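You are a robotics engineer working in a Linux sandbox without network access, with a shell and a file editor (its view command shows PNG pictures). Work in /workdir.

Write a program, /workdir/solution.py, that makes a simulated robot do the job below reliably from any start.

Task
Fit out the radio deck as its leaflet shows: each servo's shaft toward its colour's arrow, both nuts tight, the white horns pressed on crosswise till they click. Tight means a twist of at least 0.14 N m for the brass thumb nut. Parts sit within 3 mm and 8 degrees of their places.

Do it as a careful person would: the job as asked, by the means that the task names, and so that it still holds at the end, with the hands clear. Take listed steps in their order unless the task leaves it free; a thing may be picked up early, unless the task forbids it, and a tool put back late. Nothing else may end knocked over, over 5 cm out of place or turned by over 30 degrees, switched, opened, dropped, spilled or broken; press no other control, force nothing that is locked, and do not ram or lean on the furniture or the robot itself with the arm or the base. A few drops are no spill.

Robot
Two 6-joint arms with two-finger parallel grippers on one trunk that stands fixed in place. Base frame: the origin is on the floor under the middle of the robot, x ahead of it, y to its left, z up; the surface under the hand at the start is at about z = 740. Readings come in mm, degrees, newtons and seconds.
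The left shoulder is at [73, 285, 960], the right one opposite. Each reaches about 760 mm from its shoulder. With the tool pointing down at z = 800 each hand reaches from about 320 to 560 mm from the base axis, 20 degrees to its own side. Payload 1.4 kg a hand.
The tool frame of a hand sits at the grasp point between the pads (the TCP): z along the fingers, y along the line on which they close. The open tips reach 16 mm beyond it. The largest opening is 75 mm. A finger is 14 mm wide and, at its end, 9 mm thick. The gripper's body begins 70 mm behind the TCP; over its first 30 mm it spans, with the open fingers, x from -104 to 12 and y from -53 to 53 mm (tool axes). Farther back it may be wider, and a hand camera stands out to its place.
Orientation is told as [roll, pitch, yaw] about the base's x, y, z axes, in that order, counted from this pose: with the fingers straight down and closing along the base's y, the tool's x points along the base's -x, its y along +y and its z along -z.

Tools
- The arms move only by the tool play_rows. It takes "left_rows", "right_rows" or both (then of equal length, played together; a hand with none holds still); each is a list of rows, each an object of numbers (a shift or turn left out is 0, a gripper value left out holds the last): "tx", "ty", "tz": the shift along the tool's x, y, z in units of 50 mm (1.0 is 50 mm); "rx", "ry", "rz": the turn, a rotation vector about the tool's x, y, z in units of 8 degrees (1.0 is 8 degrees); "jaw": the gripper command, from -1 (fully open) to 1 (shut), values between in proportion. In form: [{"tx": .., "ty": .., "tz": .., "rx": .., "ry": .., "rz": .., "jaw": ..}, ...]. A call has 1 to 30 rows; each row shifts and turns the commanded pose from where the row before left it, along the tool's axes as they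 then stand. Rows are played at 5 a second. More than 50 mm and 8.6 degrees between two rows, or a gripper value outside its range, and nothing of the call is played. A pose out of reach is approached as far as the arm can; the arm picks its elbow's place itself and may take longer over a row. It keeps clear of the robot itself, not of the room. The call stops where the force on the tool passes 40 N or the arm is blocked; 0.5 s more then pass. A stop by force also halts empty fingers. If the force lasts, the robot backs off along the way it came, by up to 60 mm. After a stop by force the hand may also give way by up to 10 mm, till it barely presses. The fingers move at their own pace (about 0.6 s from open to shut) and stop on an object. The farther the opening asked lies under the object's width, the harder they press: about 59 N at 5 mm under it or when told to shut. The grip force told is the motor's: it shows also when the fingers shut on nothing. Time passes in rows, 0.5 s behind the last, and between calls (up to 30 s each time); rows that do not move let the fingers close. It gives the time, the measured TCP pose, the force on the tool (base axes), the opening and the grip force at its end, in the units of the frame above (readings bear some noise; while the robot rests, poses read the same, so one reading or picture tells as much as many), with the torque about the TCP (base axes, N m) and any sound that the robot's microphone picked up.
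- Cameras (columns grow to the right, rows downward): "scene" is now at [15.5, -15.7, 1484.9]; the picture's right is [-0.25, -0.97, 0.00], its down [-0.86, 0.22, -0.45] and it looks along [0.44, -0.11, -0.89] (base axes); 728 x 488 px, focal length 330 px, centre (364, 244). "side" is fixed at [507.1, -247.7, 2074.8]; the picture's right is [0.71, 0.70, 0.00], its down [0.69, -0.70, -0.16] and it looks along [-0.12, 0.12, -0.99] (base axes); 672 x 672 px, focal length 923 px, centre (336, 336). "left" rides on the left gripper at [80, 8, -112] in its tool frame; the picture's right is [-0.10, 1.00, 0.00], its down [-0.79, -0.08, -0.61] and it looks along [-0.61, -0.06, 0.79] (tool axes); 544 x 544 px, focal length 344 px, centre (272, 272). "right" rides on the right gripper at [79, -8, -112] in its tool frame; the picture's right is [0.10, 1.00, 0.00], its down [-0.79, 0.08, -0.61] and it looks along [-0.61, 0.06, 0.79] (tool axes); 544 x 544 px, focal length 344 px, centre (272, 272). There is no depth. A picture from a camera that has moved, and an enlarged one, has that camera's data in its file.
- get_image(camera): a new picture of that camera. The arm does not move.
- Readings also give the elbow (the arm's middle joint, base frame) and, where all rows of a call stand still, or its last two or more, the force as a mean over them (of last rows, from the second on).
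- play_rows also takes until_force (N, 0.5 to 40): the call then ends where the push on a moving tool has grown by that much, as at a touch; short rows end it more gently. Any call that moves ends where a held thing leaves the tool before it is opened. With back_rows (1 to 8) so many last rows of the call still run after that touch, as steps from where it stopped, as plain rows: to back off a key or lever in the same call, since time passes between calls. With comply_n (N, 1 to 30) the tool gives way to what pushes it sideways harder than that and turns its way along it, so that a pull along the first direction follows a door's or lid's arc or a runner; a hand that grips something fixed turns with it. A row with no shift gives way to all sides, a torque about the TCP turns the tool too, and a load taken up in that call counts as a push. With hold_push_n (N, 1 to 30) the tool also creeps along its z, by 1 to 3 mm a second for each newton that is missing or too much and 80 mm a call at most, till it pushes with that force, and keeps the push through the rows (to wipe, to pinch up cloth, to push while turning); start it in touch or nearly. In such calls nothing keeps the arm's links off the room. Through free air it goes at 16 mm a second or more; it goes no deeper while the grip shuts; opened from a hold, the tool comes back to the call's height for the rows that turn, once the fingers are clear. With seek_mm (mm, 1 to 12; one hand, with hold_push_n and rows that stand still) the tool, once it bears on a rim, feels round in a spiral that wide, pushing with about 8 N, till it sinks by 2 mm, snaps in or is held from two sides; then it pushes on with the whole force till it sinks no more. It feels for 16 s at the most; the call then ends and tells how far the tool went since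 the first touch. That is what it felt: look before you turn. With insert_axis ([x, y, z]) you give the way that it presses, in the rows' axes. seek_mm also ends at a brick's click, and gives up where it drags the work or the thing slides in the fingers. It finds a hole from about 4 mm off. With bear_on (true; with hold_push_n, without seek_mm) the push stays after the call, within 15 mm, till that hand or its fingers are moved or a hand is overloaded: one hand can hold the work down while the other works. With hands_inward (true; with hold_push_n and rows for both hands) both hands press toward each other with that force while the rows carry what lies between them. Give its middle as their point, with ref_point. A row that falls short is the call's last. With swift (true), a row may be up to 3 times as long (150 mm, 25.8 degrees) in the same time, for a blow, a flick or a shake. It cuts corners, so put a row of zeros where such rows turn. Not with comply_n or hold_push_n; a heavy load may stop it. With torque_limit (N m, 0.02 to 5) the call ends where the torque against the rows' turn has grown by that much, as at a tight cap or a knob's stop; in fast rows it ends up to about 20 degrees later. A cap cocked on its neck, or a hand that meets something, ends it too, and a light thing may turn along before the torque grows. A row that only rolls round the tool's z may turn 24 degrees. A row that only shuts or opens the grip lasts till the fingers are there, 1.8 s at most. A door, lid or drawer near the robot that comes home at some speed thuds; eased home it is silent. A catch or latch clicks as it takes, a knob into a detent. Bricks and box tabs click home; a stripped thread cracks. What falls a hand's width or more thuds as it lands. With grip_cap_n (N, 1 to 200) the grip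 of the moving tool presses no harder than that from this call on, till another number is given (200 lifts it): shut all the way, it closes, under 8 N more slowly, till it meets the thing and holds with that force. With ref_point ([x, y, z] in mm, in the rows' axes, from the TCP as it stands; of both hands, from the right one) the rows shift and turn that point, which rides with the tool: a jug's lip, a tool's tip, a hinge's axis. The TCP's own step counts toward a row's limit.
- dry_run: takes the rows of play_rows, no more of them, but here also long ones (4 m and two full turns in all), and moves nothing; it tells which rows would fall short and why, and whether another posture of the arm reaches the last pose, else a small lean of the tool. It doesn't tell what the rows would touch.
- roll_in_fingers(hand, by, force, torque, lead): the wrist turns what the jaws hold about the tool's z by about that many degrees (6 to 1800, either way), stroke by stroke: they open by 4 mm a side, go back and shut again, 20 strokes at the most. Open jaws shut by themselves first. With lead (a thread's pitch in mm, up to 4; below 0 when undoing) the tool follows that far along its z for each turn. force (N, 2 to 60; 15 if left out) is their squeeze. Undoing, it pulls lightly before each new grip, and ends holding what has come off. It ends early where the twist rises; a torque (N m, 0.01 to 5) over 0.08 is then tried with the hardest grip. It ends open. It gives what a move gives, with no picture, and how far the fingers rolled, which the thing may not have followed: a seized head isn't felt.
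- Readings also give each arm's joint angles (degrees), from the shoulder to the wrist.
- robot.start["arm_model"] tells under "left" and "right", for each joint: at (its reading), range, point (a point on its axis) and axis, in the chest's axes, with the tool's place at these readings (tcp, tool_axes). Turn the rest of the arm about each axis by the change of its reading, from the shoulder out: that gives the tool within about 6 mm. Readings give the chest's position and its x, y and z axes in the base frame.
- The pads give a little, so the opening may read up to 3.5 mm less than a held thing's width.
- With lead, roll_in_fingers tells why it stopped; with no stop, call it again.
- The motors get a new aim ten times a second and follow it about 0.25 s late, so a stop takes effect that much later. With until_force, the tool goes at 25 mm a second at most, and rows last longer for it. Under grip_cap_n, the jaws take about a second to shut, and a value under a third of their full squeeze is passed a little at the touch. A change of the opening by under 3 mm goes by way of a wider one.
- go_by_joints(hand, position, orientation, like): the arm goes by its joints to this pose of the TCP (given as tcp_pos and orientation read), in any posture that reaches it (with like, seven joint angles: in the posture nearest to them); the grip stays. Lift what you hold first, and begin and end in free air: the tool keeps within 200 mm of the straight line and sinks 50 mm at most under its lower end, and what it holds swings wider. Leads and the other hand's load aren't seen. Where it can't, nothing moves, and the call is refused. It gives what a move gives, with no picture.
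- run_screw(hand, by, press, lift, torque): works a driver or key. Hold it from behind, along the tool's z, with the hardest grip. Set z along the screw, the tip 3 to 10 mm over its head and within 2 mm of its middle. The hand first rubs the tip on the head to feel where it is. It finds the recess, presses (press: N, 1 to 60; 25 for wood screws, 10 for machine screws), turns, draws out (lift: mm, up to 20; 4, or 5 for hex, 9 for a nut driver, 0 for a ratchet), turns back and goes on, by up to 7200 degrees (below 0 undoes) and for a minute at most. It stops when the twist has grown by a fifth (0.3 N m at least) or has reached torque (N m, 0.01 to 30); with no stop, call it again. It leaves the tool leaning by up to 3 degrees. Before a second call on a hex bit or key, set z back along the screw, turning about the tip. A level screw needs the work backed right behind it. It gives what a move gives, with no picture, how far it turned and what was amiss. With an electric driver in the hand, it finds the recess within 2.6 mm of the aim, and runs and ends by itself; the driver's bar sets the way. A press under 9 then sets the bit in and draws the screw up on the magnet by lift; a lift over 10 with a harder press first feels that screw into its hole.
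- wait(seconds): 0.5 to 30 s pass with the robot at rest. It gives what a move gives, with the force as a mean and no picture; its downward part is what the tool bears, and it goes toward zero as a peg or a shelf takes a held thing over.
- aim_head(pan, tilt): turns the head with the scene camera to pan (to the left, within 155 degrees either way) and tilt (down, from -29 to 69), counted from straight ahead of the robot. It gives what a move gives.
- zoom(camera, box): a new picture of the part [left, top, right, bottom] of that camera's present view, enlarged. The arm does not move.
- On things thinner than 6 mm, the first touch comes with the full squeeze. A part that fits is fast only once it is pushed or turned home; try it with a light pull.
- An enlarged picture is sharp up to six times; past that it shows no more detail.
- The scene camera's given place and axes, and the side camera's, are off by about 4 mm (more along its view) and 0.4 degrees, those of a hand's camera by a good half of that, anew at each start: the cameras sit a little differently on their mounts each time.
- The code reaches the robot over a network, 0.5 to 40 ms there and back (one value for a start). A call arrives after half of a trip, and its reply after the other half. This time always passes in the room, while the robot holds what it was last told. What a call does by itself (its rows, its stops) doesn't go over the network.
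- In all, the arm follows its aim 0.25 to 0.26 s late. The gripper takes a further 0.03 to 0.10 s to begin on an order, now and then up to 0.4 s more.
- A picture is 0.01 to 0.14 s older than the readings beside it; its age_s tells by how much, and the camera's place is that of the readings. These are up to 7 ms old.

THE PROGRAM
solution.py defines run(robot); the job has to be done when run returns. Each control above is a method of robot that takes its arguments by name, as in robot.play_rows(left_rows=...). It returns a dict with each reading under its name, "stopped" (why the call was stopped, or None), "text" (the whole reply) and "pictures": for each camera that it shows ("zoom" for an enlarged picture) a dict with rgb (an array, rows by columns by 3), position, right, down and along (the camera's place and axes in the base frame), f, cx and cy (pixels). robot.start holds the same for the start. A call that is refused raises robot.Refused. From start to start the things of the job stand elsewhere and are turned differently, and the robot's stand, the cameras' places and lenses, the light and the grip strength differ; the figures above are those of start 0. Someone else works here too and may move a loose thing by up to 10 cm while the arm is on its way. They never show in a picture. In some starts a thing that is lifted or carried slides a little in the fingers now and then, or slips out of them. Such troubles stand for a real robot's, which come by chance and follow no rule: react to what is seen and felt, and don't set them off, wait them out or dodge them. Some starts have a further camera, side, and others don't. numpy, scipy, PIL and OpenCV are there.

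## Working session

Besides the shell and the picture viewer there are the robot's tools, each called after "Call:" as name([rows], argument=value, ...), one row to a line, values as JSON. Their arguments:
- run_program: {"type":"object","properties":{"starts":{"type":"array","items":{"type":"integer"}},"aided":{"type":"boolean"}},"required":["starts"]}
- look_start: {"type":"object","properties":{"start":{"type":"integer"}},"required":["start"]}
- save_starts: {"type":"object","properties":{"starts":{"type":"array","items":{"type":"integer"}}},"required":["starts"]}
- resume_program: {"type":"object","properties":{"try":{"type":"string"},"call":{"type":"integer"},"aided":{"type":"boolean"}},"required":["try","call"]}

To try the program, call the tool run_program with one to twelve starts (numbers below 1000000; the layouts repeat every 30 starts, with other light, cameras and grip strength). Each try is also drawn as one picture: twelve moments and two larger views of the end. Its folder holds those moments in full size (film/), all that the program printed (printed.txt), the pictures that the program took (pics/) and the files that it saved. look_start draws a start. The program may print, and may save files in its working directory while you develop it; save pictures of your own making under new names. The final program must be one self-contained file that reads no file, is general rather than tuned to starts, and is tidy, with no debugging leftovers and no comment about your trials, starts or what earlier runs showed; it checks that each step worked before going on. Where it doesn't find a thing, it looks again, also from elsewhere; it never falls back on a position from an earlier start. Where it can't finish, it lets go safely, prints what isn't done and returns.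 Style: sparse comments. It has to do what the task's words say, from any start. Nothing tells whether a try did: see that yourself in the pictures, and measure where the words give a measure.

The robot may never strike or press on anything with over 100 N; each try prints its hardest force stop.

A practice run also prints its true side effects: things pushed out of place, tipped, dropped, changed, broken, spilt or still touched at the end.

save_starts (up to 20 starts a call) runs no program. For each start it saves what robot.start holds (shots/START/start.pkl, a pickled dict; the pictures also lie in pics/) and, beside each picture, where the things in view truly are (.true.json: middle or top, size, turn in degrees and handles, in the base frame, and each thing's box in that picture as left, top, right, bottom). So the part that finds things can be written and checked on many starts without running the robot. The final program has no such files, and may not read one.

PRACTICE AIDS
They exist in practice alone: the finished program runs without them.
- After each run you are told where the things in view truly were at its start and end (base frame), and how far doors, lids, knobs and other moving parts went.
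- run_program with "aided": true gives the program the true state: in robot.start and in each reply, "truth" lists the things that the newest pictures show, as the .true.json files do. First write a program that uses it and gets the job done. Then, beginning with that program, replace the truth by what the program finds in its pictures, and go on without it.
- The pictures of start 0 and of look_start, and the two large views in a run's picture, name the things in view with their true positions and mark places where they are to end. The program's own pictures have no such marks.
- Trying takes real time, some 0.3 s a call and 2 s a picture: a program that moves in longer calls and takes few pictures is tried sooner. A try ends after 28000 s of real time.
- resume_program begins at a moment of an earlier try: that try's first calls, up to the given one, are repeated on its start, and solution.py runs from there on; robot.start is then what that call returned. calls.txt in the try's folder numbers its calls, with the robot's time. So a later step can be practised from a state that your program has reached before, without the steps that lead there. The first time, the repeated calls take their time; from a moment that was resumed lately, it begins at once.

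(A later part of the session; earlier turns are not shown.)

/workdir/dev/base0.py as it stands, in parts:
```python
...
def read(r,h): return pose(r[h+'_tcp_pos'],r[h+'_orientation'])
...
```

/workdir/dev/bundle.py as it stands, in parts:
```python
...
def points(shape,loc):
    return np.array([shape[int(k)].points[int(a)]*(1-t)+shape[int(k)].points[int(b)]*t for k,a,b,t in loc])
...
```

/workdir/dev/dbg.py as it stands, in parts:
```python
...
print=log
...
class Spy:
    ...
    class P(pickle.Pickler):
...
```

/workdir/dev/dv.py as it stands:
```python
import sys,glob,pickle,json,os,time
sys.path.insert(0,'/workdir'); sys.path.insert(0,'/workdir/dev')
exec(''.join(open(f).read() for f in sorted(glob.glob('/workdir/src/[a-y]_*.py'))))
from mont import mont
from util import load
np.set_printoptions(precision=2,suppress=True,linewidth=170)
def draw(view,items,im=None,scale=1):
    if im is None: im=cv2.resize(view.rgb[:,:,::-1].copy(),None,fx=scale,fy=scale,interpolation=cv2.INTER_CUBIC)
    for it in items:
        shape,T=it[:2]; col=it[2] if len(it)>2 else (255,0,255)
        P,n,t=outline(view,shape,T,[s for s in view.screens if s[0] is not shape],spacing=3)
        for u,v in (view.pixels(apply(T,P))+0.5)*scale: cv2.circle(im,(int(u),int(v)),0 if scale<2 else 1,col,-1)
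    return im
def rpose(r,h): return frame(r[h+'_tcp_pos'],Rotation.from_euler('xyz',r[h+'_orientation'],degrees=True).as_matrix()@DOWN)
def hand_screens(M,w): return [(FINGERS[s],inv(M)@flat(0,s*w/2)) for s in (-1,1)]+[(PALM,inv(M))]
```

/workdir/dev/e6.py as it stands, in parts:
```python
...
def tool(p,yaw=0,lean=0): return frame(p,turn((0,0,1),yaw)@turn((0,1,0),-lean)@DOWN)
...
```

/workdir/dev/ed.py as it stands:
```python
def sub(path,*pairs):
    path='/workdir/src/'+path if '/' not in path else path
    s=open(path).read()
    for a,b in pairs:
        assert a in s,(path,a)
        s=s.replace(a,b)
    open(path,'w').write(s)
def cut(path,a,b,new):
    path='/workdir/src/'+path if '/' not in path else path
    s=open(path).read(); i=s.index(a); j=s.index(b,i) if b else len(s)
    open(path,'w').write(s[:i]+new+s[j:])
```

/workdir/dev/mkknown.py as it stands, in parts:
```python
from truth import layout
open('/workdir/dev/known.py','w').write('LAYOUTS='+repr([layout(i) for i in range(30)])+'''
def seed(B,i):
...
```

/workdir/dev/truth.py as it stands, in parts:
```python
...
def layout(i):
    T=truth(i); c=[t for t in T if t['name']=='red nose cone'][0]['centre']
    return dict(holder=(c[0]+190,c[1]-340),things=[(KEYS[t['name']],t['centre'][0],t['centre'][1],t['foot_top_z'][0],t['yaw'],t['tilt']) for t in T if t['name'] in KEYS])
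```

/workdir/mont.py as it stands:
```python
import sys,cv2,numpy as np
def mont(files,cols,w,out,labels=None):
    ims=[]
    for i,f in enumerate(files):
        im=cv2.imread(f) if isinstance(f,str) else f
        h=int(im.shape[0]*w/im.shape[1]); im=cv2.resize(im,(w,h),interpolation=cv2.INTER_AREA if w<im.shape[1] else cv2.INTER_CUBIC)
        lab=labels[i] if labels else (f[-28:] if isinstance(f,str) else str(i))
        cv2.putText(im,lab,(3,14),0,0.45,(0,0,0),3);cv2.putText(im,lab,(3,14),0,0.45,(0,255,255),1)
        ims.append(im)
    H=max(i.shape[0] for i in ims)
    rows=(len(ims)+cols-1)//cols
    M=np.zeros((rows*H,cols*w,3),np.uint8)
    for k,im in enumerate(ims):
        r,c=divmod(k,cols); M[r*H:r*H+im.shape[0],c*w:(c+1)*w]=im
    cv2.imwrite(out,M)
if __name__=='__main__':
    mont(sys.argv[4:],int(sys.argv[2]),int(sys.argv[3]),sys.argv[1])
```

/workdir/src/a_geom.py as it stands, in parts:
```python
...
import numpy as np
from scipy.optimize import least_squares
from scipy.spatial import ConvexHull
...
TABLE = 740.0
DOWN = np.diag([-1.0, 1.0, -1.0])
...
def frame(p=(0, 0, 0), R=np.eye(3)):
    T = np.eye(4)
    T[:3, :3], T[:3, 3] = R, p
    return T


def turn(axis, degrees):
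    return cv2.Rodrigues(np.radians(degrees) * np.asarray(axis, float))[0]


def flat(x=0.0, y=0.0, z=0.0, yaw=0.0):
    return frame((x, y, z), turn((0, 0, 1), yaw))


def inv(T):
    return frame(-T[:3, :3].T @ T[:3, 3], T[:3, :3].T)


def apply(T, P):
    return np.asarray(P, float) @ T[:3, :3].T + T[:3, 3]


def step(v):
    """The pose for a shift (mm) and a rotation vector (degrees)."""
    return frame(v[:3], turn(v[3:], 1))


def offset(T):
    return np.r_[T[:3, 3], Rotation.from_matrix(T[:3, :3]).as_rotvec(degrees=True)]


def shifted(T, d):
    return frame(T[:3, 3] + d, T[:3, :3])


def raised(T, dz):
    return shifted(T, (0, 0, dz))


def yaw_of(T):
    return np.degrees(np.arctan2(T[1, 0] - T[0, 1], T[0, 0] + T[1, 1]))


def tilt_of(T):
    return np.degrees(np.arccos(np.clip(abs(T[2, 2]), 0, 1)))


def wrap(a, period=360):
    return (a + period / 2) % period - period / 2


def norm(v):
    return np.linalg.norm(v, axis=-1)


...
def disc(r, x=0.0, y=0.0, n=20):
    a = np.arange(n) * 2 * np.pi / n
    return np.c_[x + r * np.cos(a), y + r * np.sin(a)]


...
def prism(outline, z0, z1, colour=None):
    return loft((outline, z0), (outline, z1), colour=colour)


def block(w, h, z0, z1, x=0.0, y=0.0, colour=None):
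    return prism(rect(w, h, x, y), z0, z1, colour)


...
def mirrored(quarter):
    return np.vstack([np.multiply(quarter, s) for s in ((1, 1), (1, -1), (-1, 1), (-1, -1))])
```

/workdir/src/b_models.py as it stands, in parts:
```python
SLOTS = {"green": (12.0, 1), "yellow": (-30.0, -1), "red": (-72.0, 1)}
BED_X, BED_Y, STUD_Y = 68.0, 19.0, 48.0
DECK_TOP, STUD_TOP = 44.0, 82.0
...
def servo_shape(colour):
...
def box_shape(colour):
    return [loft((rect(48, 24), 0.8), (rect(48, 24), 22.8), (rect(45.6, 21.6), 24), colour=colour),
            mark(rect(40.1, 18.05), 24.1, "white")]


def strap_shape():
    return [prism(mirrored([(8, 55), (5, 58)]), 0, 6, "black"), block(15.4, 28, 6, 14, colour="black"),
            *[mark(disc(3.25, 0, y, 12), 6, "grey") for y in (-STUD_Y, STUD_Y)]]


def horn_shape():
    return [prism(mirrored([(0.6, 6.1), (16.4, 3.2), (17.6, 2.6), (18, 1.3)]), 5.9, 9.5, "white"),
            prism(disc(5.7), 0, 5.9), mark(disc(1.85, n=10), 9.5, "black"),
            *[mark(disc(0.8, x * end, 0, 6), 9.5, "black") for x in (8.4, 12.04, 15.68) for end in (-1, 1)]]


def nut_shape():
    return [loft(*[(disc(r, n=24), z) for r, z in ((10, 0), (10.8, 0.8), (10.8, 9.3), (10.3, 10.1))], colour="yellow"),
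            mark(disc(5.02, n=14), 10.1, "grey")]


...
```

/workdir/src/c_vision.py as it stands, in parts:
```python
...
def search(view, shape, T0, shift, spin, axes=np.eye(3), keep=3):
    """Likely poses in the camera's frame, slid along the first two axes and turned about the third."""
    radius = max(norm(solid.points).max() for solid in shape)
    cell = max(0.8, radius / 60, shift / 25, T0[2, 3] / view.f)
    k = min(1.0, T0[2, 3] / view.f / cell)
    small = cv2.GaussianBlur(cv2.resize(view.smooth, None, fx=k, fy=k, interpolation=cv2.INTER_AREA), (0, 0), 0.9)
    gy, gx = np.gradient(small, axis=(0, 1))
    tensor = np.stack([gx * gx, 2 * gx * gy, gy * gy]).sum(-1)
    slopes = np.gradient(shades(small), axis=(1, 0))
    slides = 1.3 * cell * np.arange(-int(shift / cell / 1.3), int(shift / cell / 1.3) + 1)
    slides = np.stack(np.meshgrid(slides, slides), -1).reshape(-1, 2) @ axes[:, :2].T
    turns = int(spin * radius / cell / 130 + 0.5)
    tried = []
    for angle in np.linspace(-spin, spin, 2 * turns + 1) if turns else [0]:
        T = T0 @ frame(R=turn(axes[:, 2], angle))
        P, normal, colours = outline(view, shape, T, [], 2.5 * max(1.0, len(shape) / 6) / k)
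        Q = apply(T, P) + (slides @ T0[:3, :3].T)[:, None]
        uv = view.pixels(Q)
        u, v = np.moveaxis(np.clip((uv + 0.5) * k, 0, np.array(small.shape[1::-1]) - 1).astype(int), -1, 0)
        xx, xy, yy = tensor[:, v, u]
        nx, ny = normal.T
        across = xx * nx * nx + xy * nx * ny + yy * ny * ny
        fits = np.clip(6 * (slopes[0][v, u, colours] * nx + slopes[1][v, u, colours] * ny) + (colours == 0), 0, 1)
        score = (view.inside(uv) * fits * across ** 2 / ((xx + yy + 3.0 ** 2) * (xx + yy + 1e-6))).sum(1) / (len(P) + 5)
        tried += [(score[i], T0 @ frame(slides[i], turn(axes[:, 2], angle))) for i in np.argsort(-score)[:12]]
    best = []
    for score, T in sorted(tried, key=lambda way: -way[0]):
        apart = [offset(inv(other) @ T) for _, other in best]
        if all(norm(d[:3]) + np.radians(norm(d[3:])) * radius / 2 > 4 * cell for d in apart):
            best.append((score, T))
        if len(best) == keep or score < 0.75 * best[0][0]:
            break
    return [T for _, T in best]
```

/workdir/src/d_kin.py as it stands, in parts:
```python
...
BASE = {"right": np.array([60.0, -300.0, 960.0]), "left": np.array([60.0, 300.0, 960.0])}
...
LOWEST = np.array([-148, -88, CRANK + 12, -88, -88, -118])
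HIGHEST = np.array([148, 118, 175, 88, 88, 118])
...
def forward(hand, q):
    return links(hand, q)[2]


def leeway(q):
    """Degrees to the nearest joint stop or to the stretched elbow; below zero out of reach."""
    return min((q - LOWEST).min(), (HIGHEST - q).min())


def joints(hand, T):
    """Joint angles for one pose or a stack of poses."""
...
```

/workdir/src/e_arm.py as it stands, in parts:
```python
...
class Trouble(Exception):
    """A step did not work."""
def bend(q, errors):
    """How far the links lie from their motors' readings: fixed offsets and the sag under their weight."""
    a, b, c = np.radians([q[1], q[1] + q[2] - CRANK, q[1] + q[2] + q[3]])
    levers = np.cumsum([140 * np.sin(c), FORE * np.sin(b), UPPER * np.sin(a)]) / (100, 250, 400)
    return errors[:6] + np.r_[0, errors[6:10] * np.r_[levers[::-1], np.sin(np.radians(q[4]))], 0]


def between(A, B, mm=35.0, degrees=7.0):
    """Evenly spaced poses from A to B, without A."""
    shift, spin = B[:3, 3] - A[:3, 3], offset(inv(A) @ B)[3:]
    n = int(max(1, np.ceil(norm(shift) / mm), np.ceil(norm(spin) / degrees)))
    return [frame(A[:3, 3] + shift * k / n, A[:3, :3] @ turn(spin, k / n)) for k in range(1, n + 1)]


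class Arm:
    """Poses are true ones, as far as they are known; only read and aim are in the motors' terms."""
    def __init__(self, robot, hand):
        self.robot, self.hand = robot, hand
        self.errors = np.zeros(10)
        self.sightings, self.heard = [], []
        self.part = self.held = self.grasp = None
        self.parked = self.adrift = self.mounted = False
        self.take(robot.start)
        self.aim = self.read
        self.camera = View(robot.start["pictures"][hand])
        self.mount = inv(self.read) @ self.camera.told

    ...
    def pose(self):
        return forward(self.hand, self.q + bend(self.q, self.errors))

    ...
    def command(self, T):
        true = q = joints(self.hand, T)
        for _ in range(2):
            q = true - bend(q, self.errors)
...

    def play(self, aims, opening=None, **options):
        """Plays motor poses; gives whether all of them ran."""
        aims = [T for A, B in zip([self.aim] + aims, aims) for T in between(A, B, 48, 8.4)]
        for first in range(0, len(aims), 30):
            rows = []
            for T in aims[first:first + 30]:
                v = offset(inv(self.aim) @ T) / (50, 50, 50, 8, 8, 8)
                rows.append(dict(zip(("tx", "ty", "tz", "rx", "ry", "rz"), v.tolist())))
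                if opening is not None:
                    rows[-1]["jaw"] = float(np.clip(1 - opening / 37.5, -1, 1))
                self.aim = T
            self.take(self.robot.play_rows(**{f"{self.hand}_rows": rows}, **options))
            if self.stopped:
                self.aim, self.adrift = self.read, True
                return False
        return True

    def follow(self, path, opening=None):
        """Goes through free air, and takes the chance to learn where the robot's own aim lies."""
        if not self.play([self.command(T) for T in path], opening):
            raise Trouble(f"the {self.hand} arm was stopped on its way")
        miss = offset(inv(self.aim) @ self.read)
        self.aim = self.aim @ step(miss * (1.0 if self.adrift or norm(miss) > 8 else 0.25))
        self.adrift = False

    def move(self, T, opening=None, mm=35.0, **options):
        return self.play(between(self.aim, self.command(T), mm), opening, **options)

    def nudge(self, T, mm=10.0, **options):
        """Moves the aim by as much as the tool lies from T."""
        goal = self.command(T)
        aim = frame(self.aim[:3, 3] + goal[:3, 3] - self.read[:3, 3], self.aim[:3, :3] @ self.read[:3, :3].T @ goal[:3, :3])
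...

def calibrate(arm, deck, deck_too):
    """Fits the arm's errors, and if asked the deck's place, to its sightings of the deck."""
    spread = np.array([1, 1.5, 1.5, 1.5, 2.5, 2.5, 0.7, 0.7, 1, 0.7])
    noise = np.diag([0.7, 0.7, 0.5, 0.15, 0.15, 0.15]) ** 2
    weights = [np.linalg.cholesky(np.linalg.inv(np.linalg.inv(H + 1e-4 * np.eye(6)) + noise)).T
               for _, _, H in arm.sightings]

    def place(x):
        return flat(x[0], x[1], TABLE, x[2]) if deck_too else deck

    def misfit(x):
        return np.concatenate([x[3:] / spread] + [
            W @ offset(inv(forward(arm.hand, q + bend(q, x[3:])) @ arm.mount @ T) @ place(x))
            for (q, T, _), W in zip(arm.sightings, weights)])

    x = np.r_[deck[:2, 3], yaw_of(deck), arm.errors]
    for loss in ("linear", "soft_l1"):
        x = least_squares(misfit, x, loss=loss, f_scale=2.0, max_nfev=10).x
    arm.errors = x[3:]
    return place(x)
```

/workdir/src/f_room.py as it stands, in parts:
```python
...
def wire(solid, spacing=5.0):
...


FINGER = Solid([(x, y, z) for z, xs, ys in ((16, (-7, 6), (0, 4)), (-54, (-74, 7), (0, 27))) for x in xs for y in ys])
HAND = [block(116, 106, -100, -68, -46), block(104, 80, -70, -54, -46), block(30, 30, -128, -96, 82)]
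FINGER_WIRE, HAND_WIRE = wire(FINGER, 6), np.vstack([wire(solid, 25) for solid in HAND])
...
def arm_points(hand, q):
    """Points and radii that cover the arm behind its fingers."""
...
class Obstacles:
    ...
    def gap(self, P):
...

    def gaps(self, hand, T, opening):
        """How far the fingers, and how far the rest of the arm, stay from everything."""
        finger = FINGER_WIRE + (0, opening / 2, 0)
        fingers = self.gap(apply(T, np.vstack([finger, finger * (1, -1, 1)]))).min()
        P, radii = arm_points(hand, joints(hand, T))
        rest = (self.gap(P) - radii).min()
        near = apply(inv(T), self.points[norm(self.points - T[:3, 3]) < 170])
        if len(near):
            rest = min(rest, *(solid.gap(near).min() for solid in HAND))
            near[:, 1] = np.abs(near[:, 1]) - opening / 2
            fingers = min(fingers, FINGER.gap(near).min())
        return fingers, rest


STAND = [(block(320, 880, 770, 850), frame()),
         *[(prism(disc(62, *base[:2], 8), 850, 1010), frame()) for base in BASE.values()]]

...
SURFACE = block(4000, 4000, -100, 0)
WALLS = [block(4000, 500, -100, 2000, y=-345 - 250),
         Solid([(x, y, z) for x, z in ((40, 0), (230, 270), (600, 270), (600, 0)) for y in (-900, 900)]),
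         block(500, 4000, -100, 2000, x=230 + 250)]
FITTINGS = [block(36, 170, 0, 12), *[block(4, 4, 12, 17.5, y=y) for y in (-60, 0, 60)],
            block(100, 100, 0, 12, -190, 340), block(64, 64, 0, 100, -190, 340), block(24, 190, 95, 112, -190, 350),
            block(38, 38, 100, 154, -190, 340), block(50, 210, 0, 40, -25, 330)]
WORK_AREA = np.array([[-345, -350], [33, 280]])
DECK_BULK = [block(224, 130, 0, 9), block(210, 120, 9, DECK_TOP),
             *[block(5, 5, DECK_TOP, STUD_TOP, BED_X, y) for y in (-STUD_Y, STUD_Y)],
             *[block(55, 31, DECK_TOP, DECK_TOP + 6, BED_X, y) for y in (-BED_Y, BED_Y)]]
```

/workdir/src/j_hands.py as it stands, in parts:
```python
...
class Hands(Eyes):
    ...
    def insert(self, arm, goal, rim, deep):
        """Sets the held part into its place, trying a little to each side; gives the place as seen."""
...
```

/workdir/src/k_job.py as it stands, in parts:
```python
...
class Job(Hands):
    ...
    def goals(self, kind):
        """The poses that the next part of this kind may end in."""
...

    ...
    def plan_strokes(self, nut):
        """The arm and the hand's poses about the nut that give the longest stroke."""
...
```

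```bash
cd /workdir; mkdir -p old; cp -r src old/src_022
cat dev/ed.py; python - <<'E'
import sys; sys.path.insert(0,'dev')
from ed import *
sub('src/a_geom.py',
 ("np.degrees(np.arccos(np.clip(abs(T[2, 2]), 0, 1)))","np.degrees(np.arccos(np.clip(T[2, 2], -1, 1)))"),
 ('''def wrap(a, period=360):
    return (a + period / 2) % period - period / 2


''',''),
 ("from scipy.optimize","from scipy.ndimage import maximum_filter1d\nfrom scipy.optimize"))
sub('src/b_models.py',("prism(disc(5.7), 0, 5.9), mark","prism(disc(5.7), 0, 5.9, \"white\"), mark"))
sub('src/c_vision.py',
 ('"""Likely poses in the camera\'s frame, slid along the first two axes and turned about the third."""',
  '"""Likely poses in the camera\'s frame: slid along the first two axes, turned about the third through the first solid."""'),
 ("        T = T0 @ frame(R=turn(axes[:, 2], angle))\n","        T = T0 @ frame(shape[0].middle, turn(axes[:, 2], angle)) @ frame(-shape[0].middle)\n"),
 ("(score[i], T0 @ frame(slides[i], turn(axes[:, 2], angle)))","(score[i], shifted(T, T0[:3, :3] @ slides[i]))"))
sub('src/e_arm.py',
 ("self.parked = self.adrift = self.mounted = False\n","self.parked = self.mounted = False\n        self.free_moves = 4\n"),
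 ("self.aim, self.adrift = self.read, True","self.aim, self.free_moves = self.read, 1"))
cut('src/e_arm.py','    def follow(self','    def move(self','''    def follow(self, path, opening=None):
        """Goes through free air and comes to rest. After a stop, that also shows where the robot's own aim lies."""
        if not self.play([self.command(T) for T in path], opening):
            raise Trouble(f"the {self.hand} arm was stopped on its way")
        for _ in range(4):
            before = self.read
            self.play([self.aim])
            if norm(offset(inv(before) @ self.read)) < 1:
                break
        miss = offset(inv(self.aim) @ self.read)
        self.free_moves = 1.5 if norm(miss) > 15 else self.free_moves + 1
        self.aim = self.aim @ step(miss / self.free_moves)

''')
s=open('src/e_arm.py').read(); s=s[:s.index('def calibrate')]+'''def calibrate(arm, deck, deck_too):
    """Fits the arm's errors, and if asked the deck's place, to its sightings of the deck and of the horn holder.

    Of the holder only this is known: it stands on the table, square to the robot."""
    spread = np.array([1, 1.5, 1.5, 1.5, 2.5, 2.5, 0.7, 0.7, 1, 0.7])
    noise = {True: np.diag([0.7, 0.7, 0.5, 0.15, 0.15, 0.15]) ** 2, False: np.diag([300, 300, 1, 0.5, 1, 0.15]) ** 2}
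    weights = [np.linalg.cholesky(np.linalg.inv(np.linalg.inv(H + 1e-4 * np.eye(6)) + noise[holder is None])).T
               for _, _, H, holder in arm.sightings]

    def place(x):
        return flat(x[0], x[1], TABLE, x[2]) if deck_too else deck

    def misfit(x):
        return np.concatenate([x[3:] / spread] + [
            W @ offset(inv(forward(arm.hand, q + bend(q, x[3:])) @ arm.mount @ T) @ (place(x) if holder is None else holder))
            for (q, T, _, holder), W in zip(arm.sightings, weights)])

    x = np.r_[deck[:2, 3], yaw_of(deck), arm.errors]
    for loss in ("linear", "soft_l1"):
        x = least_squares(misfit, x, loss=loss, f_scale=2.0, max_nfev=10).x
    arm.errors = x[3:]
    return place(x)
'''
open('src/e_arm.py','w').write(s)
sub('src/f_room.py',("STAND = [(block(320, 880, 770, 850), frame()),\n         *[(prism(disc(62, *base[:2], 8), 850, 1010)",
 "STAND = [(block(348, 900, 760, 864), frame()),\n         *[(prism(disc(72, *base[:2], 8), 850, 1010)"))
E
cat > src/g_parts.py <<'E'


# ---------------------------------------------------------------- parts and how to hold them

LEANS = range(-35, 50, 5)


class Grasp:
    """The hand's poses in the part's frame: entry before the fingers shut, tool once the part lies flat between them.

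    tip and top are the heights between which the pads bear. Only a plain grasp is exact enough to fit a part with."""

    def __init__(self, base, width, tip, top, cost=0.0, lean=0, roll=0, along=0, skew=0):
        sin = lambda degrees: np.sin(np.radians(abs(degrees)))
        self.width, self.span, self.lean = width, width * (1 + 2.2 * sin(skew) + sin(roll) / 4), lean
        self.plain = not (roll or along or skew)
        self.cost = cost + min((lean / 12) ** 2, abs(lean) / 6) + abs(roll) / 3 + abs(along) / 6 + abs(skew) / 15
        R = turn((0, 1, 0), -lean) @ DOWN
        tip += 6.5 * sin(lean)
        beyond = max((top - tip) / 2, 1.5) / np.cos(np.radians(lean))
        tips = np.r_[R[0, 2] * beyond + along, 0, tip]
        self.tool = base @ frame(tips - 16 * R[:, 2], R)
        lift = max(0, (width / 2 + 6) * sin(roll) - (tip - 2))
        self.entry = base @ flat(yaw=skew) @ frame(tips + (0, 0, lift), turn((1, 0, 0), roll) @ R) @ flat(z=-16)
        self.sound = tip + lift + width / 2 * sin(roll) < top - 2


def grasps(yaws, width, tip, top, cost=0.0, alongs=(0,), deep=None, skews=()):
    """All ways to take an upright part by one pair of sides; slanted ones take it lower down, at deep."""
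    found = [Grasp(flat(yaw=yaw), width, deep if roll and deep else tip, top, cost, lean, roll, along)
             for yaw in yaws for lean in LEANS for roll in (0, -8, 8, -16, 16, -25, 25, -35, 35)
             for along in alongs if not roll or lean % 10 == 0]
    found += [Grasp(flat(yaw=yaw), width, tip, top, cost, lean, skew=skew) for yaw in yaws for lean in LEANS for skew in skews]
    return [grasp for grasp in found if grasp.sound]


class Kind:
    """patch: the colour by which it is first noticed, that patch's size, and how far it may lie from the middle.

    rests: turns (axis, degrees) that lay it on another side. pinches: (axis, height, width) to take it by from there."""

    def __init__(self, name, shape, bulk, ways, period, patch, rests, pinches, count=1):
        self.name, self.shape, self.bulk, self.period = name, shape, bulk, period
        self.patch, self.pinches, self.count = patch, pinches, count
        self.rests = [np.eye(3)] + [turn(*rest) for rest in rests]
        self.grasps = sorted(ways, key=lambda grasp: grasp.cost)
        self.corners = np.vstack([solid.points for solid in bulk])
        self.wire = np.vstack([wire(solid, 3) for solid in bulk])
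        self.radius = norm(self.corners[:, :2]).max()

    def foot(self, T):
        return apply(T, self.corners)[:, 2].min()

    def height(self, T):
        return np.ptp(apply(T, self.corners)[:, 2])

    def laid(self, R, P):
        """Its pose when turned by R and resting over the point P."""
        T = frame(P - R @ self.shape[0].middle, R)
        return raised(T, P[2] - self.foot(T))

    def levelled(self, T):
        """Takes out a slight tilt from the nearest way to rest."""
        up = max((T[:3, :3] @ R[2] for R in self.rests), key=lambda up: up[2])
        return frame(T[:3, 3], turn(np.cross(up, Z), np.degrees(1)) @ T[:3, :3]) if up[2] > 0.994 else T

    def lying_grasps(self, pose):
        ways, itself = [], Obstacles([], [(solid, pose) for solid in self.bulk])
        for axis, z, width in self.pinches:
            y, middle = pose[:3, :3] @ axis, apply(pose, (0, 0, z))
            y[2] *= abs(y[2]) > 0.25
            if abs(y[2]) < 0.6:
                x, height = np.cross(y, Z), middle[2] - self.foot(pose)
                R = np.array([x, y, np.cross(x, y)])
                base = inv(pose) @ frame(middle, R.T / norm(R)) @ flat(z=-height)
                ways += [Grasp(base @ flat(yaw=yaw), width, tip, 2 * height - tip + 2, cost, lean) for yaw in (0, 180)
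                         for lean in LEANS for cost, tip in ((0, max(2, height - 7)), (3, max(4, height - 3)))]
        return sorted((grasp for grasp in ways if itself.finger_gap(pose @ grasp.entry, grasp.width + 6) > 0),
                      key=lambda grasp: grasp.cost)


X, Y, Z = np.eye(3)
LENGTHWAYS, CROSSWAYS = (0, 180), (90, -90)
SERVO_GRASPS = grasps(CROSSWAYS, 20, 27, 36, alongs=(0, -10, 10), deep=20) + grasps(LENGTHWAYS, 40, 28.5, 36, 1.5)
SERVOS = {colour: Kind(colour + " servo", servo_shape(colour),
                       [block(20, 40, 0, 36.5), block(18, 54, 24, 27.5), block(12, 12, 36, 46, y=10)],
                       SERVO_GRASPS, 360, (colour, 40, 22),
                       [(Y, 90), (Y, -90), (X, 74), (X, -74)], [(X, 20, 20), (Y, 25.8, 54)]) for colour in SLOTS}
BOX_GRASPS = grasps(LENGTHWAYS, 24, 11, 24, alongs=(0, -14, 14)) + grasps(CROSSWAYS, 48, 11, 24, 0.5)
RECEIVER, BATTERY = (Kind(name, box_shape(colour), [block(48, 24, 0, 24)], BOX_GRASPS, 180, patch,
                          [(X, 90), (Y, 90)], [(X, 12, 48), (Y, 12, 24), (Z, 12, 24)])
                     for name, colour, patch in (("receiver", "grey", ("white", 28, 16)), ("battery", "blue", ("blue", 44, 24))))
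STRAP = Kind("strap", strap_shape(), [block(16, 116, 0, 6), block(16, 28, 6, 14)],
             grasps(CROSSWAYS, 16, 2.5, 14, alongs=(0, -9, 9)) + grasps(LENGTHWAYS, 28, 7.5, 14, 2), 180, ("black", 45, 50),
             [(Y, 90), (Y, 180)], [(X, 7, 16), (Y, 14, 28), (Z, 7, 14)])
NUT = Kind("nut", nut_shape(), [prism(disc(11, n=8), 0, 10)], grasps(range(0, 360, 15), 21.4, 2, 10), 15, ("yellow", 22, 10),
           [(X, 90)], [(X, 5, 21.4), (Y, 5, 21.4)], 2)
HORN = Kind("horn", horn_shape(), [prism(mirrored([(1, 6.1), (18, 3.2)]), 0, 9.5)],
            grasps(CROSSWAYS, 36, 2, 9.5) + grasps(LENGTHWAYS, 12.2, 2, 9.5, 2.5, skews=(-54, -36, -18, 18, 36, 54)),
            180, ("white", 18, 12), [(X, 90), (X, 180)], [(X, 7.7, 36), (Y, 6, 12.2)], 3)
KINDS = [*SERVOS.values(), BATTERY, RECEIVER, STRAP, NUT, HORN]


class Part:
    def __init__(self, kind, pose):
        self.kind, self.pose, self.fitted = kind, pose, False
        self.tried = []

    @property
    def upright(self):
        return tilt_of(self.pose) < 7

    @property
    def middle(self):
        return apply(self.pose, self.kind.shape[0].middle)

    @property
    def grasps(self):
        return self.kind.grasps if self.upright else self.kind.lying_grasps(self.pose)


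class Place:
    """pose: in the deck's frame. A part meets the rim that high above it, and is surely in that deep under the rim."""

    def __init__(self, name, kind, pose, rim, deep):
        self.name, self.kind, self.pose, self.rim, self.deep = name, kind, pose, rim, deep
        self.part, self.height = None, rim - 3
        self.tried = self.done = False


def places():
    """In the leaflet's order."""
    return [*(Place(f"{colour} servo", SERVOS[colour], flat(x, 0, DECK_TOP - 25.3, 90 - 90 * side), 25.3, 3.5)
              for colour, (x, side) in SLOTS.items()),
            Place("receiver", RECEIVER, flat(BED_X, BED_Y, DECK_TOP), 6, 3.5),
            Place("battery", BATTERY, flat(BED_X, -BED_Y, DECK_TOP), 6, 3.5),
            Place("strap", STRAP, flat(BED_X, 0, DECK_TOP + 24), 14, 3.5),
            *(Place(f"nut by the {name}", NUT, flat(BED_X, side * STUD_Y, DECK_TOP + 30), 8, 1.5)
              for name, side in (("receiver", 1), ("battery", -1))),
            *(Place(f"horn on the {colour} servo", HORN, flat(x, 10 * side, DECK_TOP + 13.8), 7, 2.5)
              for colour, (x, side) in SLOTS.items())]
E
python - <<'E'
import sys; sys.path.insert(0,'/workdir/dev')
from ed import *
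cut('/workdir/src/f_room.py','    def gaps(self','STAND = ','''    def near(self, T):
        return apply(inv(T), self.points[norm(self.points - T[:3, 3]) < 170])

    def finger_gap(self, T, opening):
        finger, near = FINGER_WIRE + (0, opening / 2, 0), self.near(T)
        near[:, 1] = np.abs(near[:, 1]) - opening / 2
        return np.r_[self.gap(apply(T, np.vstack([finger, finger * (1, -1, 1)]))), FINGER.gap(near)].min()

    def arm_gap(self, hand, T):
        (P, radii), near = arm_points(hand, joints(hand, T)), self.near(T)
        return np.concatenate([self.gap(P) - radii, *(solid.gap(near) for solid in HAND)]).min()


''')
E
```

```text
def sub(path,*pairs):
    path='/workdir/src/'+path if '/' not in path else path
    s=open(path).read()
    for a,b in pairs:
        assert a in s,(path,a)
        s=s.replace(a,b)
    open(path,'w').write(s)
def cut(path,a,b,new):
    path='/workdir/src/'+path if '/' not in path else path
    s=open(path).read(); i=s.index(a); j=s.index(b,i) if b else len(s)
    open(path,'w').write(s[:i]+new+s[j:])
```

```bash
cd /workdir; cat > src/h_bench.py <<'E'


# ---------------------------------------------------------------- planning and moving about

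CRUISE = TABLE + 150
HANDICAP = {"right": 0, "left": 3}
PARKED = {"right": np.array([5.0, -35, 75, 75, 0, 0]), "left": np.array([25.0, -35, 75, 75, 0, 0])}
RELEASES = [(abs(roll) / 6 + abs(lean) / 12, turn(X, roll) @ turn(Y, -lean) @ DOWN)
            for lean in LEANS for roll in (0, -20, 20, -48, 48) if not roll or abs(lean) in (0, 20)]


def joint_path(hand, A, B):
    a, b = joints(hand, A), joints(hand, B)
    n = int(np.ceil(max(np.abs(b - a).max() / 7, 1)))
    while True:
        path = [forward(hand, q) for q in np.linspace(a, b, n + 1)]
        steps = np.array([offset(inv(P) @ Q) for P, Q in zip(path, path[1:])])
        if norm(steps[:, :3]).max() < 30 and norm(steps[:, 3:]).max() < 7.5:
            return path[1:]
        n += 1 + n // 5


def paced(path, mm, degrees):
    """The same path, without its first pose, in even steps no longer than these."""
    fine = [path[0]] + [T for A, B in zip(path, path[1:]) for T in between(A, B, mm / 4, degrees / 4)]
    steps = np.array([offset(inv(A) @ B) for A, B in zip(fine, fine[1:])])
    gone = np.cumsum(np.maximum(norm(steps[:, :3]) / mm, norm(steps[:, 3:]) / degrees))
    return [fine[k + 1] for k in np.searchsorted(gone, np.arange(1, gone[-1]))] + [path[-1]]


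def above(T, z):
    return raised(T, max(0.0, z - T[2, 3]))


class Bench:
    """What is known of the workplace, and safe ways through it."""

    def __init__(self, robot):
        self.robot = robot
        self.arms = [Arm(robot, "right"), Arm(robot, "left")]
        self.room = self.deck = self.hint = None
        self.parts = []

    def loose(self):
        return [part for part in self.parts if not part.fitted and all(part is not arm.part for arm in self.arms)]

    def things(self, *without):
        things = [] if self.deck is None else [*((solid, self.room) for solid in FITTINGS),
                                               *((solid, self.deck) for solid in DECK_BULK)]
        carried = [arm.part for arm in self.arms]
        return things + [(solid, part.pose) for part in self.parts if part not in (*without, *carried)
                         for solid in part.kind.bulk]

    def obstacles(self, *without):
        walls = [] if self.deck is None else [(solid, self.room) for solid in WALLS]
        return Obstacles(STAND + [(SURFACE, flat(z=TABLE))] + walls, self.things(*without))

    @staticmethod
    def strain(hand, T, opening, obstacles, slack=0.0):
        """How awkward it is to bring the hand down to T."""
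        room = leeway(joints(hand, T)) + slack
        if room < 2 or leeway(joints(hand, above(T, CRUISE))) + slack < 0:
            return np.inf
        fingers = obstacles.finger_gap(raised(T, 2), opening) + slack / 3
        rest = obstacles.arm_gap(hand, raised(T, 2)) + slack if fingers > 1.2 else 0
        if rest < 4:
            return np.inf
        return max(0, 10 - room) / 3 + max(0, 3.5 - fingers) * 2 + max(0, 15 - rest) ** 2 / 10

    def route(self, arm, T, opening):
        """Up, across and down. A load stays low, so that it has not far to fall."""
        start, obstacles, hand = arm.pose, self.obstacles(), arm.hand
        level, load = CRUISE, np.zeros((1, 3))
        if arm.part is not None:
            load = apply(arm.held, arm.part.kind.wire)
            hang = max(P[2, 3] - apply(P, load)[:, 2].min() for P in (start, T))
            level = TABLE + hang + 12 + max([10] + [part.kind.height(part.pose) for part in self.loose()])

        def gap(P):
            return min(14, obstacles.finger_gap(P, opening), obstacles.arm_gap(hand, P), obstacles.gap(apply(P, load)).min())

        def clear_height(P):
            best = gap(P), P[2, 3]
            for Q in (raised(P, lift) for lift in range(12, 130, 12)):
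                if best[0] < 14 and leeway(joints(hand, Q)) > -3 and (room := gap(Q)) > min(best[0] + 2, 13.9):
                    best = room, Q[2, 3]
            return best[1]

        inward = np.array([380.0, 0.35 * BASE[hand][1], 0.0])
        best = -np.inf, None
        for pulls in (*itertools.product((0, 0.25), repeat=2), *itertools.product((0.1, 0.6), repeat=2)):
            A, B = above(start, level), above(T, level)
            A2, B2 = (shifted(P, (inward - P[:3, 3]) * (pull, pull, 0)) for P, pull in zip((A, B), pulls))
            if min(leeway(joints(hand, P)) for P in (A2, B2)) < -3:
                continue
            path = [above(P, level) for P in [A] + between(A, A2, 25) + joint_path(hand, A2, B2) + between(B2, B, 25)]
            path = [above(P, z) for P, z in zip(path, maximum_filter1d([clear_height(P) for P in path], 3))]
            path = [forward(hand, np.clip(joints(hand, P), LOWEST, HIGHEST)) for P in path]
            gaps = [gap(P) for P in path]
            worth = min(gaps) - min(12, gaps[0], gaps[-1]) - 1e-3 * len(path)
            if worth > best[0]:
                best = worth, path
            if worth > -1:
                break
        if best[1] is None:
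            raise Trouble("no way for the arm")
        path = paced([start, *best[1], T], *((35, 7) if arm.part is None else (16, 5)))
        return path[:-2] + paced([start, *path][-3:], 12, 4)

    def travel(self, arm, T, opening=None):
        for other in self.arms:
            if other is not arm:
                self.park(other)
        arm.parked = False
        arm.follow(self.route(arm, T, max(arm.width, opening or 0)), opening)

    def park(self, arm):
        if not arm.parked:
            arm.follow(self.route(arm, forward(arm.hand, PARKED[arm.hand]), arm.width))
            arm.parked = True

    def riders(self, part):
        """The smaller parts that lie on this one."""
        return [other for other in self.loose() if other.kind.radius < part.kind.radius
                and other.middle[2] > part.middle[2] - 3 and norm(other.middle - part.middle) < part.kind.radius + 25
                and min(solid.gap(apply(inv(part.pose), np.r_[other.middle[:2], part.middle[2]])) for solid in part.kind.bulk) < 5]

    def ways_to_take(self, arm, part, grasps, limit):
        obstacles = self.obstacles(part, *self.riders(part))
        for grasp in grasps:
            if grasp.cost + HANDICAP[arm.hand] > limit():
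                return
            T = part.pose @ grasp.entry
            cost, opening = min((self.strain(arm.hand, T, grasp.span + play, obstacles) + extra, grasp.span + play)
                                for play, extra in ((14, 0), (7, 1)))
            if cost < np.inf:
                cost += sum(3 / (1 + norm(offset(inv(grasp.entry) @ other.entry)) / 15) for other in part.tried)
                yield cost + grasp.cost + HANDICAP[arm.hand], grasp, opening

    def plan_direct(self, part, goals):
        """The cheapest (cost, arm, grasp, opening, goal) that takes the part straight to a goal."""
        best, obstacles, known = [np.inf], self.obstacles(part), {}
        grasps = [grasp for grasp in part.kind.grasps if grasp.plain and part.upright]
        for arm in self.arms:
            for cost, grasp, opening in self.ways_to_take(arm, part, grasps, lambda: best[0]):
                for goal in goals:
                    T = goal @ grasp.tool
                    key = arm.hand, *T[:3].round(1).ravel(), grasp.width
                    if key not in known:
                        twist = abs(joints(arm.hand, T)[5]) / 120
                        known[key] = self.strain(arm.hand, T, grasp.width + 5, obstacles) + twist
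                    if cost + known[key] < best[0]:
                        best = [cost + known[key], arm, grasp, opening, goal]
        return best

    def plan_take(self, part):
        best, grasps = [np.inf], part.grasps
        for arm in self.arms:
            for cost, grasp, opening in self.ways_to_take(arm, part, grasps, lambda: best[0]):
                if cost < best[0]:
                    best = [cost, arm, grasp, opening]
        return best

    def free_spots(self, part):
        """Places on the table with room around them, the roomy and handy ones first."""
        (x0, y0), (x1, y1) = WORK_AREA + np.outer((1, -1), (1, 1)) * (part.kind.radius + 20)
        grid = apply(self.room, [(x, y, 0) for x in np.arange(x0, x1, 15) for y in np.arange(y0, y1, 15)])
        points = self.obstacles(part).points
        room = np.array([norm(points[:, :2] - p[:2]).min() for p in grid]) - part.kind.radius
        on_deck = DECK_BULK[0].gap(apply(inv(self.deck), grid + (0, 0, 3))) < 0
        worth = np.minimum(room, 45) - norm(grid[:, :2] - (420, -150)) / 15
        return [grid[i] for i in np.argsort(-worth) if room[i] > 10 and not on_deck[i]]

    def plan_rest(self, arm, part, grasp, goals):
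        """The cheapest (cost, pose) to stand the part so that it can be taken again, straight to a goal if given."""
        obstacles, best = self.obstacles(part), [np.inf, None]
        onward = [(other, g) for other in self.arms for g in part.kind.grasps if g.plain and g.lean % 10 == 0]
        onward = [(cost, other, g) for other, g in onward if (cost := g.cost + HANDICAP[other.hand] + min(
            (self.strain(other.hand, goal @ g.tool, g.width + 5, obstacles) for goal in goals[::1 + len(goals) // 9]),
            default=0)) < np.inf]
        onward = sorted(onward, key=lambda way: way[0])[:6]
        for rank, spot in enumerate(self.free_spots(part)):
            if not onward or rank / 10 + onward[0][0] > best[0]:
                break
            for yaw in range(0, 360, 30):
                P = flat(*spot, yaw)
                cost = rank / 10 + self.strain(arm.hand, P @ grasp.tool, grasp.width + 10, obstacles)
                if cost + onward[0][0] < best[0]:
                    cost += min(extra + self.strain(other.hand, P @ g.tool, g.width + 14, obstacles)
                                + max(0, 25 - leeway(joints(other.hand, P @ g.tool))) / 20 for extra, other, g in onward)
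                    if cost < best[0]:
                        best = [cost, P]
        return best

    def plan_laying(self, arm, part, grasp, R, spots):
        """The cheapest (cost, pose) to lay the part down with the hand slanted by R."""
        obstacles, best = self.obstacles(part), (np.inf, None)
        for (rank, spot), rise, yaw in itertools.product(enumerate(spots), (0, 5, 10), range(0, 360, 30)):
            if (cost := rank / 10 + rise / 3) < best[0]:
                P = part.kind.laid(turn(Z, yaw) @ R @ grasp.tool[:3, :3].T, spot + (0, 0, rise))
                cost += self.strain(arm.hand, P @ grasp.tool, grasp.width + 10, obstacles)
                best = min(best, (cost, P), key=lambda plan: plan[0])
        return best

    def plan_righting(self, part):
        """The cheapest (cost, way to take, pose) to turn a lying part onto its foot, or else a side nearer to it."""
        grasps, spots, best = part.grasps, self.free_spots(part)[:60:3], (np.inf, None, None)
        options = [(cost + extra + left / 3, (arm, grasp, opening), R) for arm in self.arms
                   for cost, grasp, opening in self.ways_to_take(arm, part, grasps, lambda: np.inf) for extra, R in RELEASES
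                   if (left := tilt_of(R @ grasp.tool[:3, :3].T)) < max(6, tilt_of(part.pose) - 40)]
        for cost, way, R in sorted(options, key=lambda option: option[0])[:40]:
            if cost + 1 < best[0]:
                more, pose = self.plan_laying(way[0], part, way[1], R, spots)
                best = min(best, (cost + more, way, pose), key=lambda plan: plan[0])
        return best

    def plan_relay(self, part, goals):
        """The cheapest (cost, way to take, pose) to bring a part to where it is handy."""
        if not part.upright:
            return self.plan_righting(part)
        cost, *way = self.plan_take(part)
        if cost == np.inf:
            return np.inf, None, None
        more, pose = self.plan_rest(way[0], part, way[1], goals)
        return cost + more, way, pose
E
cat > dev/t14.py <<'E'
from dv import *
from truth import layout
K={'red':SERVOS['red'],'green':SERVOS['green'],'yellow':SERVOS['yellow'],'battery':BATTERY,'receiver':RECEIVER,'strap':STRAP,'horn':HORN,'nut':NUT}
class Rb: pass
def bench(i):
    r=Rb(); r.start=pickle.load(open(f'/workdir/shots/{i}/start.pkl','rb')); B=Job(r); L=layout(i); B.room=flat(*L['holder'],740)
    for n,x,y,z,yaw,t in L['things']:
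        if n=='deck': B.deck=flat(x,y,z,yaw)
        else: B.parts.append(Part(K[n],flat(x,y,z,yaw)))
    return B
def gs(a,g): return '%s%d/%d%s'%('L'*(a.hand=='left'),g.width,g.lean,'*'*(not g.plain))
if __name__=='__main__':
  for i in map(int,sys.argv[1:]):
    B=bench(i); out=[]; t0=time.time()
    for pl in B.places:
        kind=pl.kind; goals=B.goals(kind)
        c=[(B.plan_direct(p,goals),p) for p in B.parts if p.kind is kind and not p.fitted]
        if not c: continue
        d,p=min(c,key=lambda a:a[0][0])
        if d[0]>5:
            (c2,way,P),p2=min(((B.plan_relay(p,goals),p) for _,p in c),key=lambda a:a[0][0])
            if c2+2<d[0]: p=p2
            if min(c2,d[0])>8: out.append('%s[d%.0f r%.0f %s]'%(kind.name[:3],d[0],c2,gs(*way[:2]) if way else ''))
        p.pose=goals[0]; p.fitted=True; pl.part=p
        if kind is NUT:
            try: a,s=B.plan_strokes(p); (len(s)<20 or a.hand=='left') and out.append('stroke %s %d'%(a.hand,len(s)))
            except Trouble as e: out.append(str(e))
    print(i,'%.0fs'%(time.time()-t0),', '.join(out),flush=True)
E
(python dev/t14.py $(seq 0 14) > /tmp/o1 2>&1 &  python dev/t14.py $(seq 15 29) > /tmp/o2 2>&1; wait); cat /tmp/o1 /tmp/o2
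```

```text
Traceback (most recent call last):
  File "/workdir/dev/t14.py", line 21, in <module>
    (c2,way,P),p2=min(((B.plan_relay(p,goals),p) for _,p in c),key=lambda a:a[0][0])
                  ~~~^^^^^^^^^^^^^^^^^^^^^^^^^^^^^^^^^^^^^^^^^^^^^^^^^^^^^^^^^^^^^^^
  File "/workdir/dev/t14.py", line 21, in <genexpr>
    (c2,way,P),p2=min(((B.plan_relay(p,goals),p) for _,p in c),key=lambda a:a[0][0])
                        ~~~~~~~~~~~~^^^^^^^^^
TypeError: Job.plan_relay() takes 2 positional arguments but 3 were given
Traceback (most recent call last):
  File "/workdir/dev/t14.py", line 21, in <module>
    (c2,way,P),p2=min(((B.plan_relay(p,goals),p) for _,p in c),key=lambda a:a[0][0])
                  ~~~^^^^^^^^^^^^^^^^^^^^^^^^^^^^^^^^^^^^^^^^^^^^^^^^^^^^^^^^^^^^^^^
  File "/workdir/dev/t14.py", line 21, in <genexpr>
    (c2,way,P),p2=min(((B.plan_relay(p,goals),p) for _,p in c),key=lambda a:a[0][0])
                        ~~~~~~~~~~~~^^^^^^^^^
TypeError: Job.plan_relay() takes 2 positional arguments but 3 were given
```

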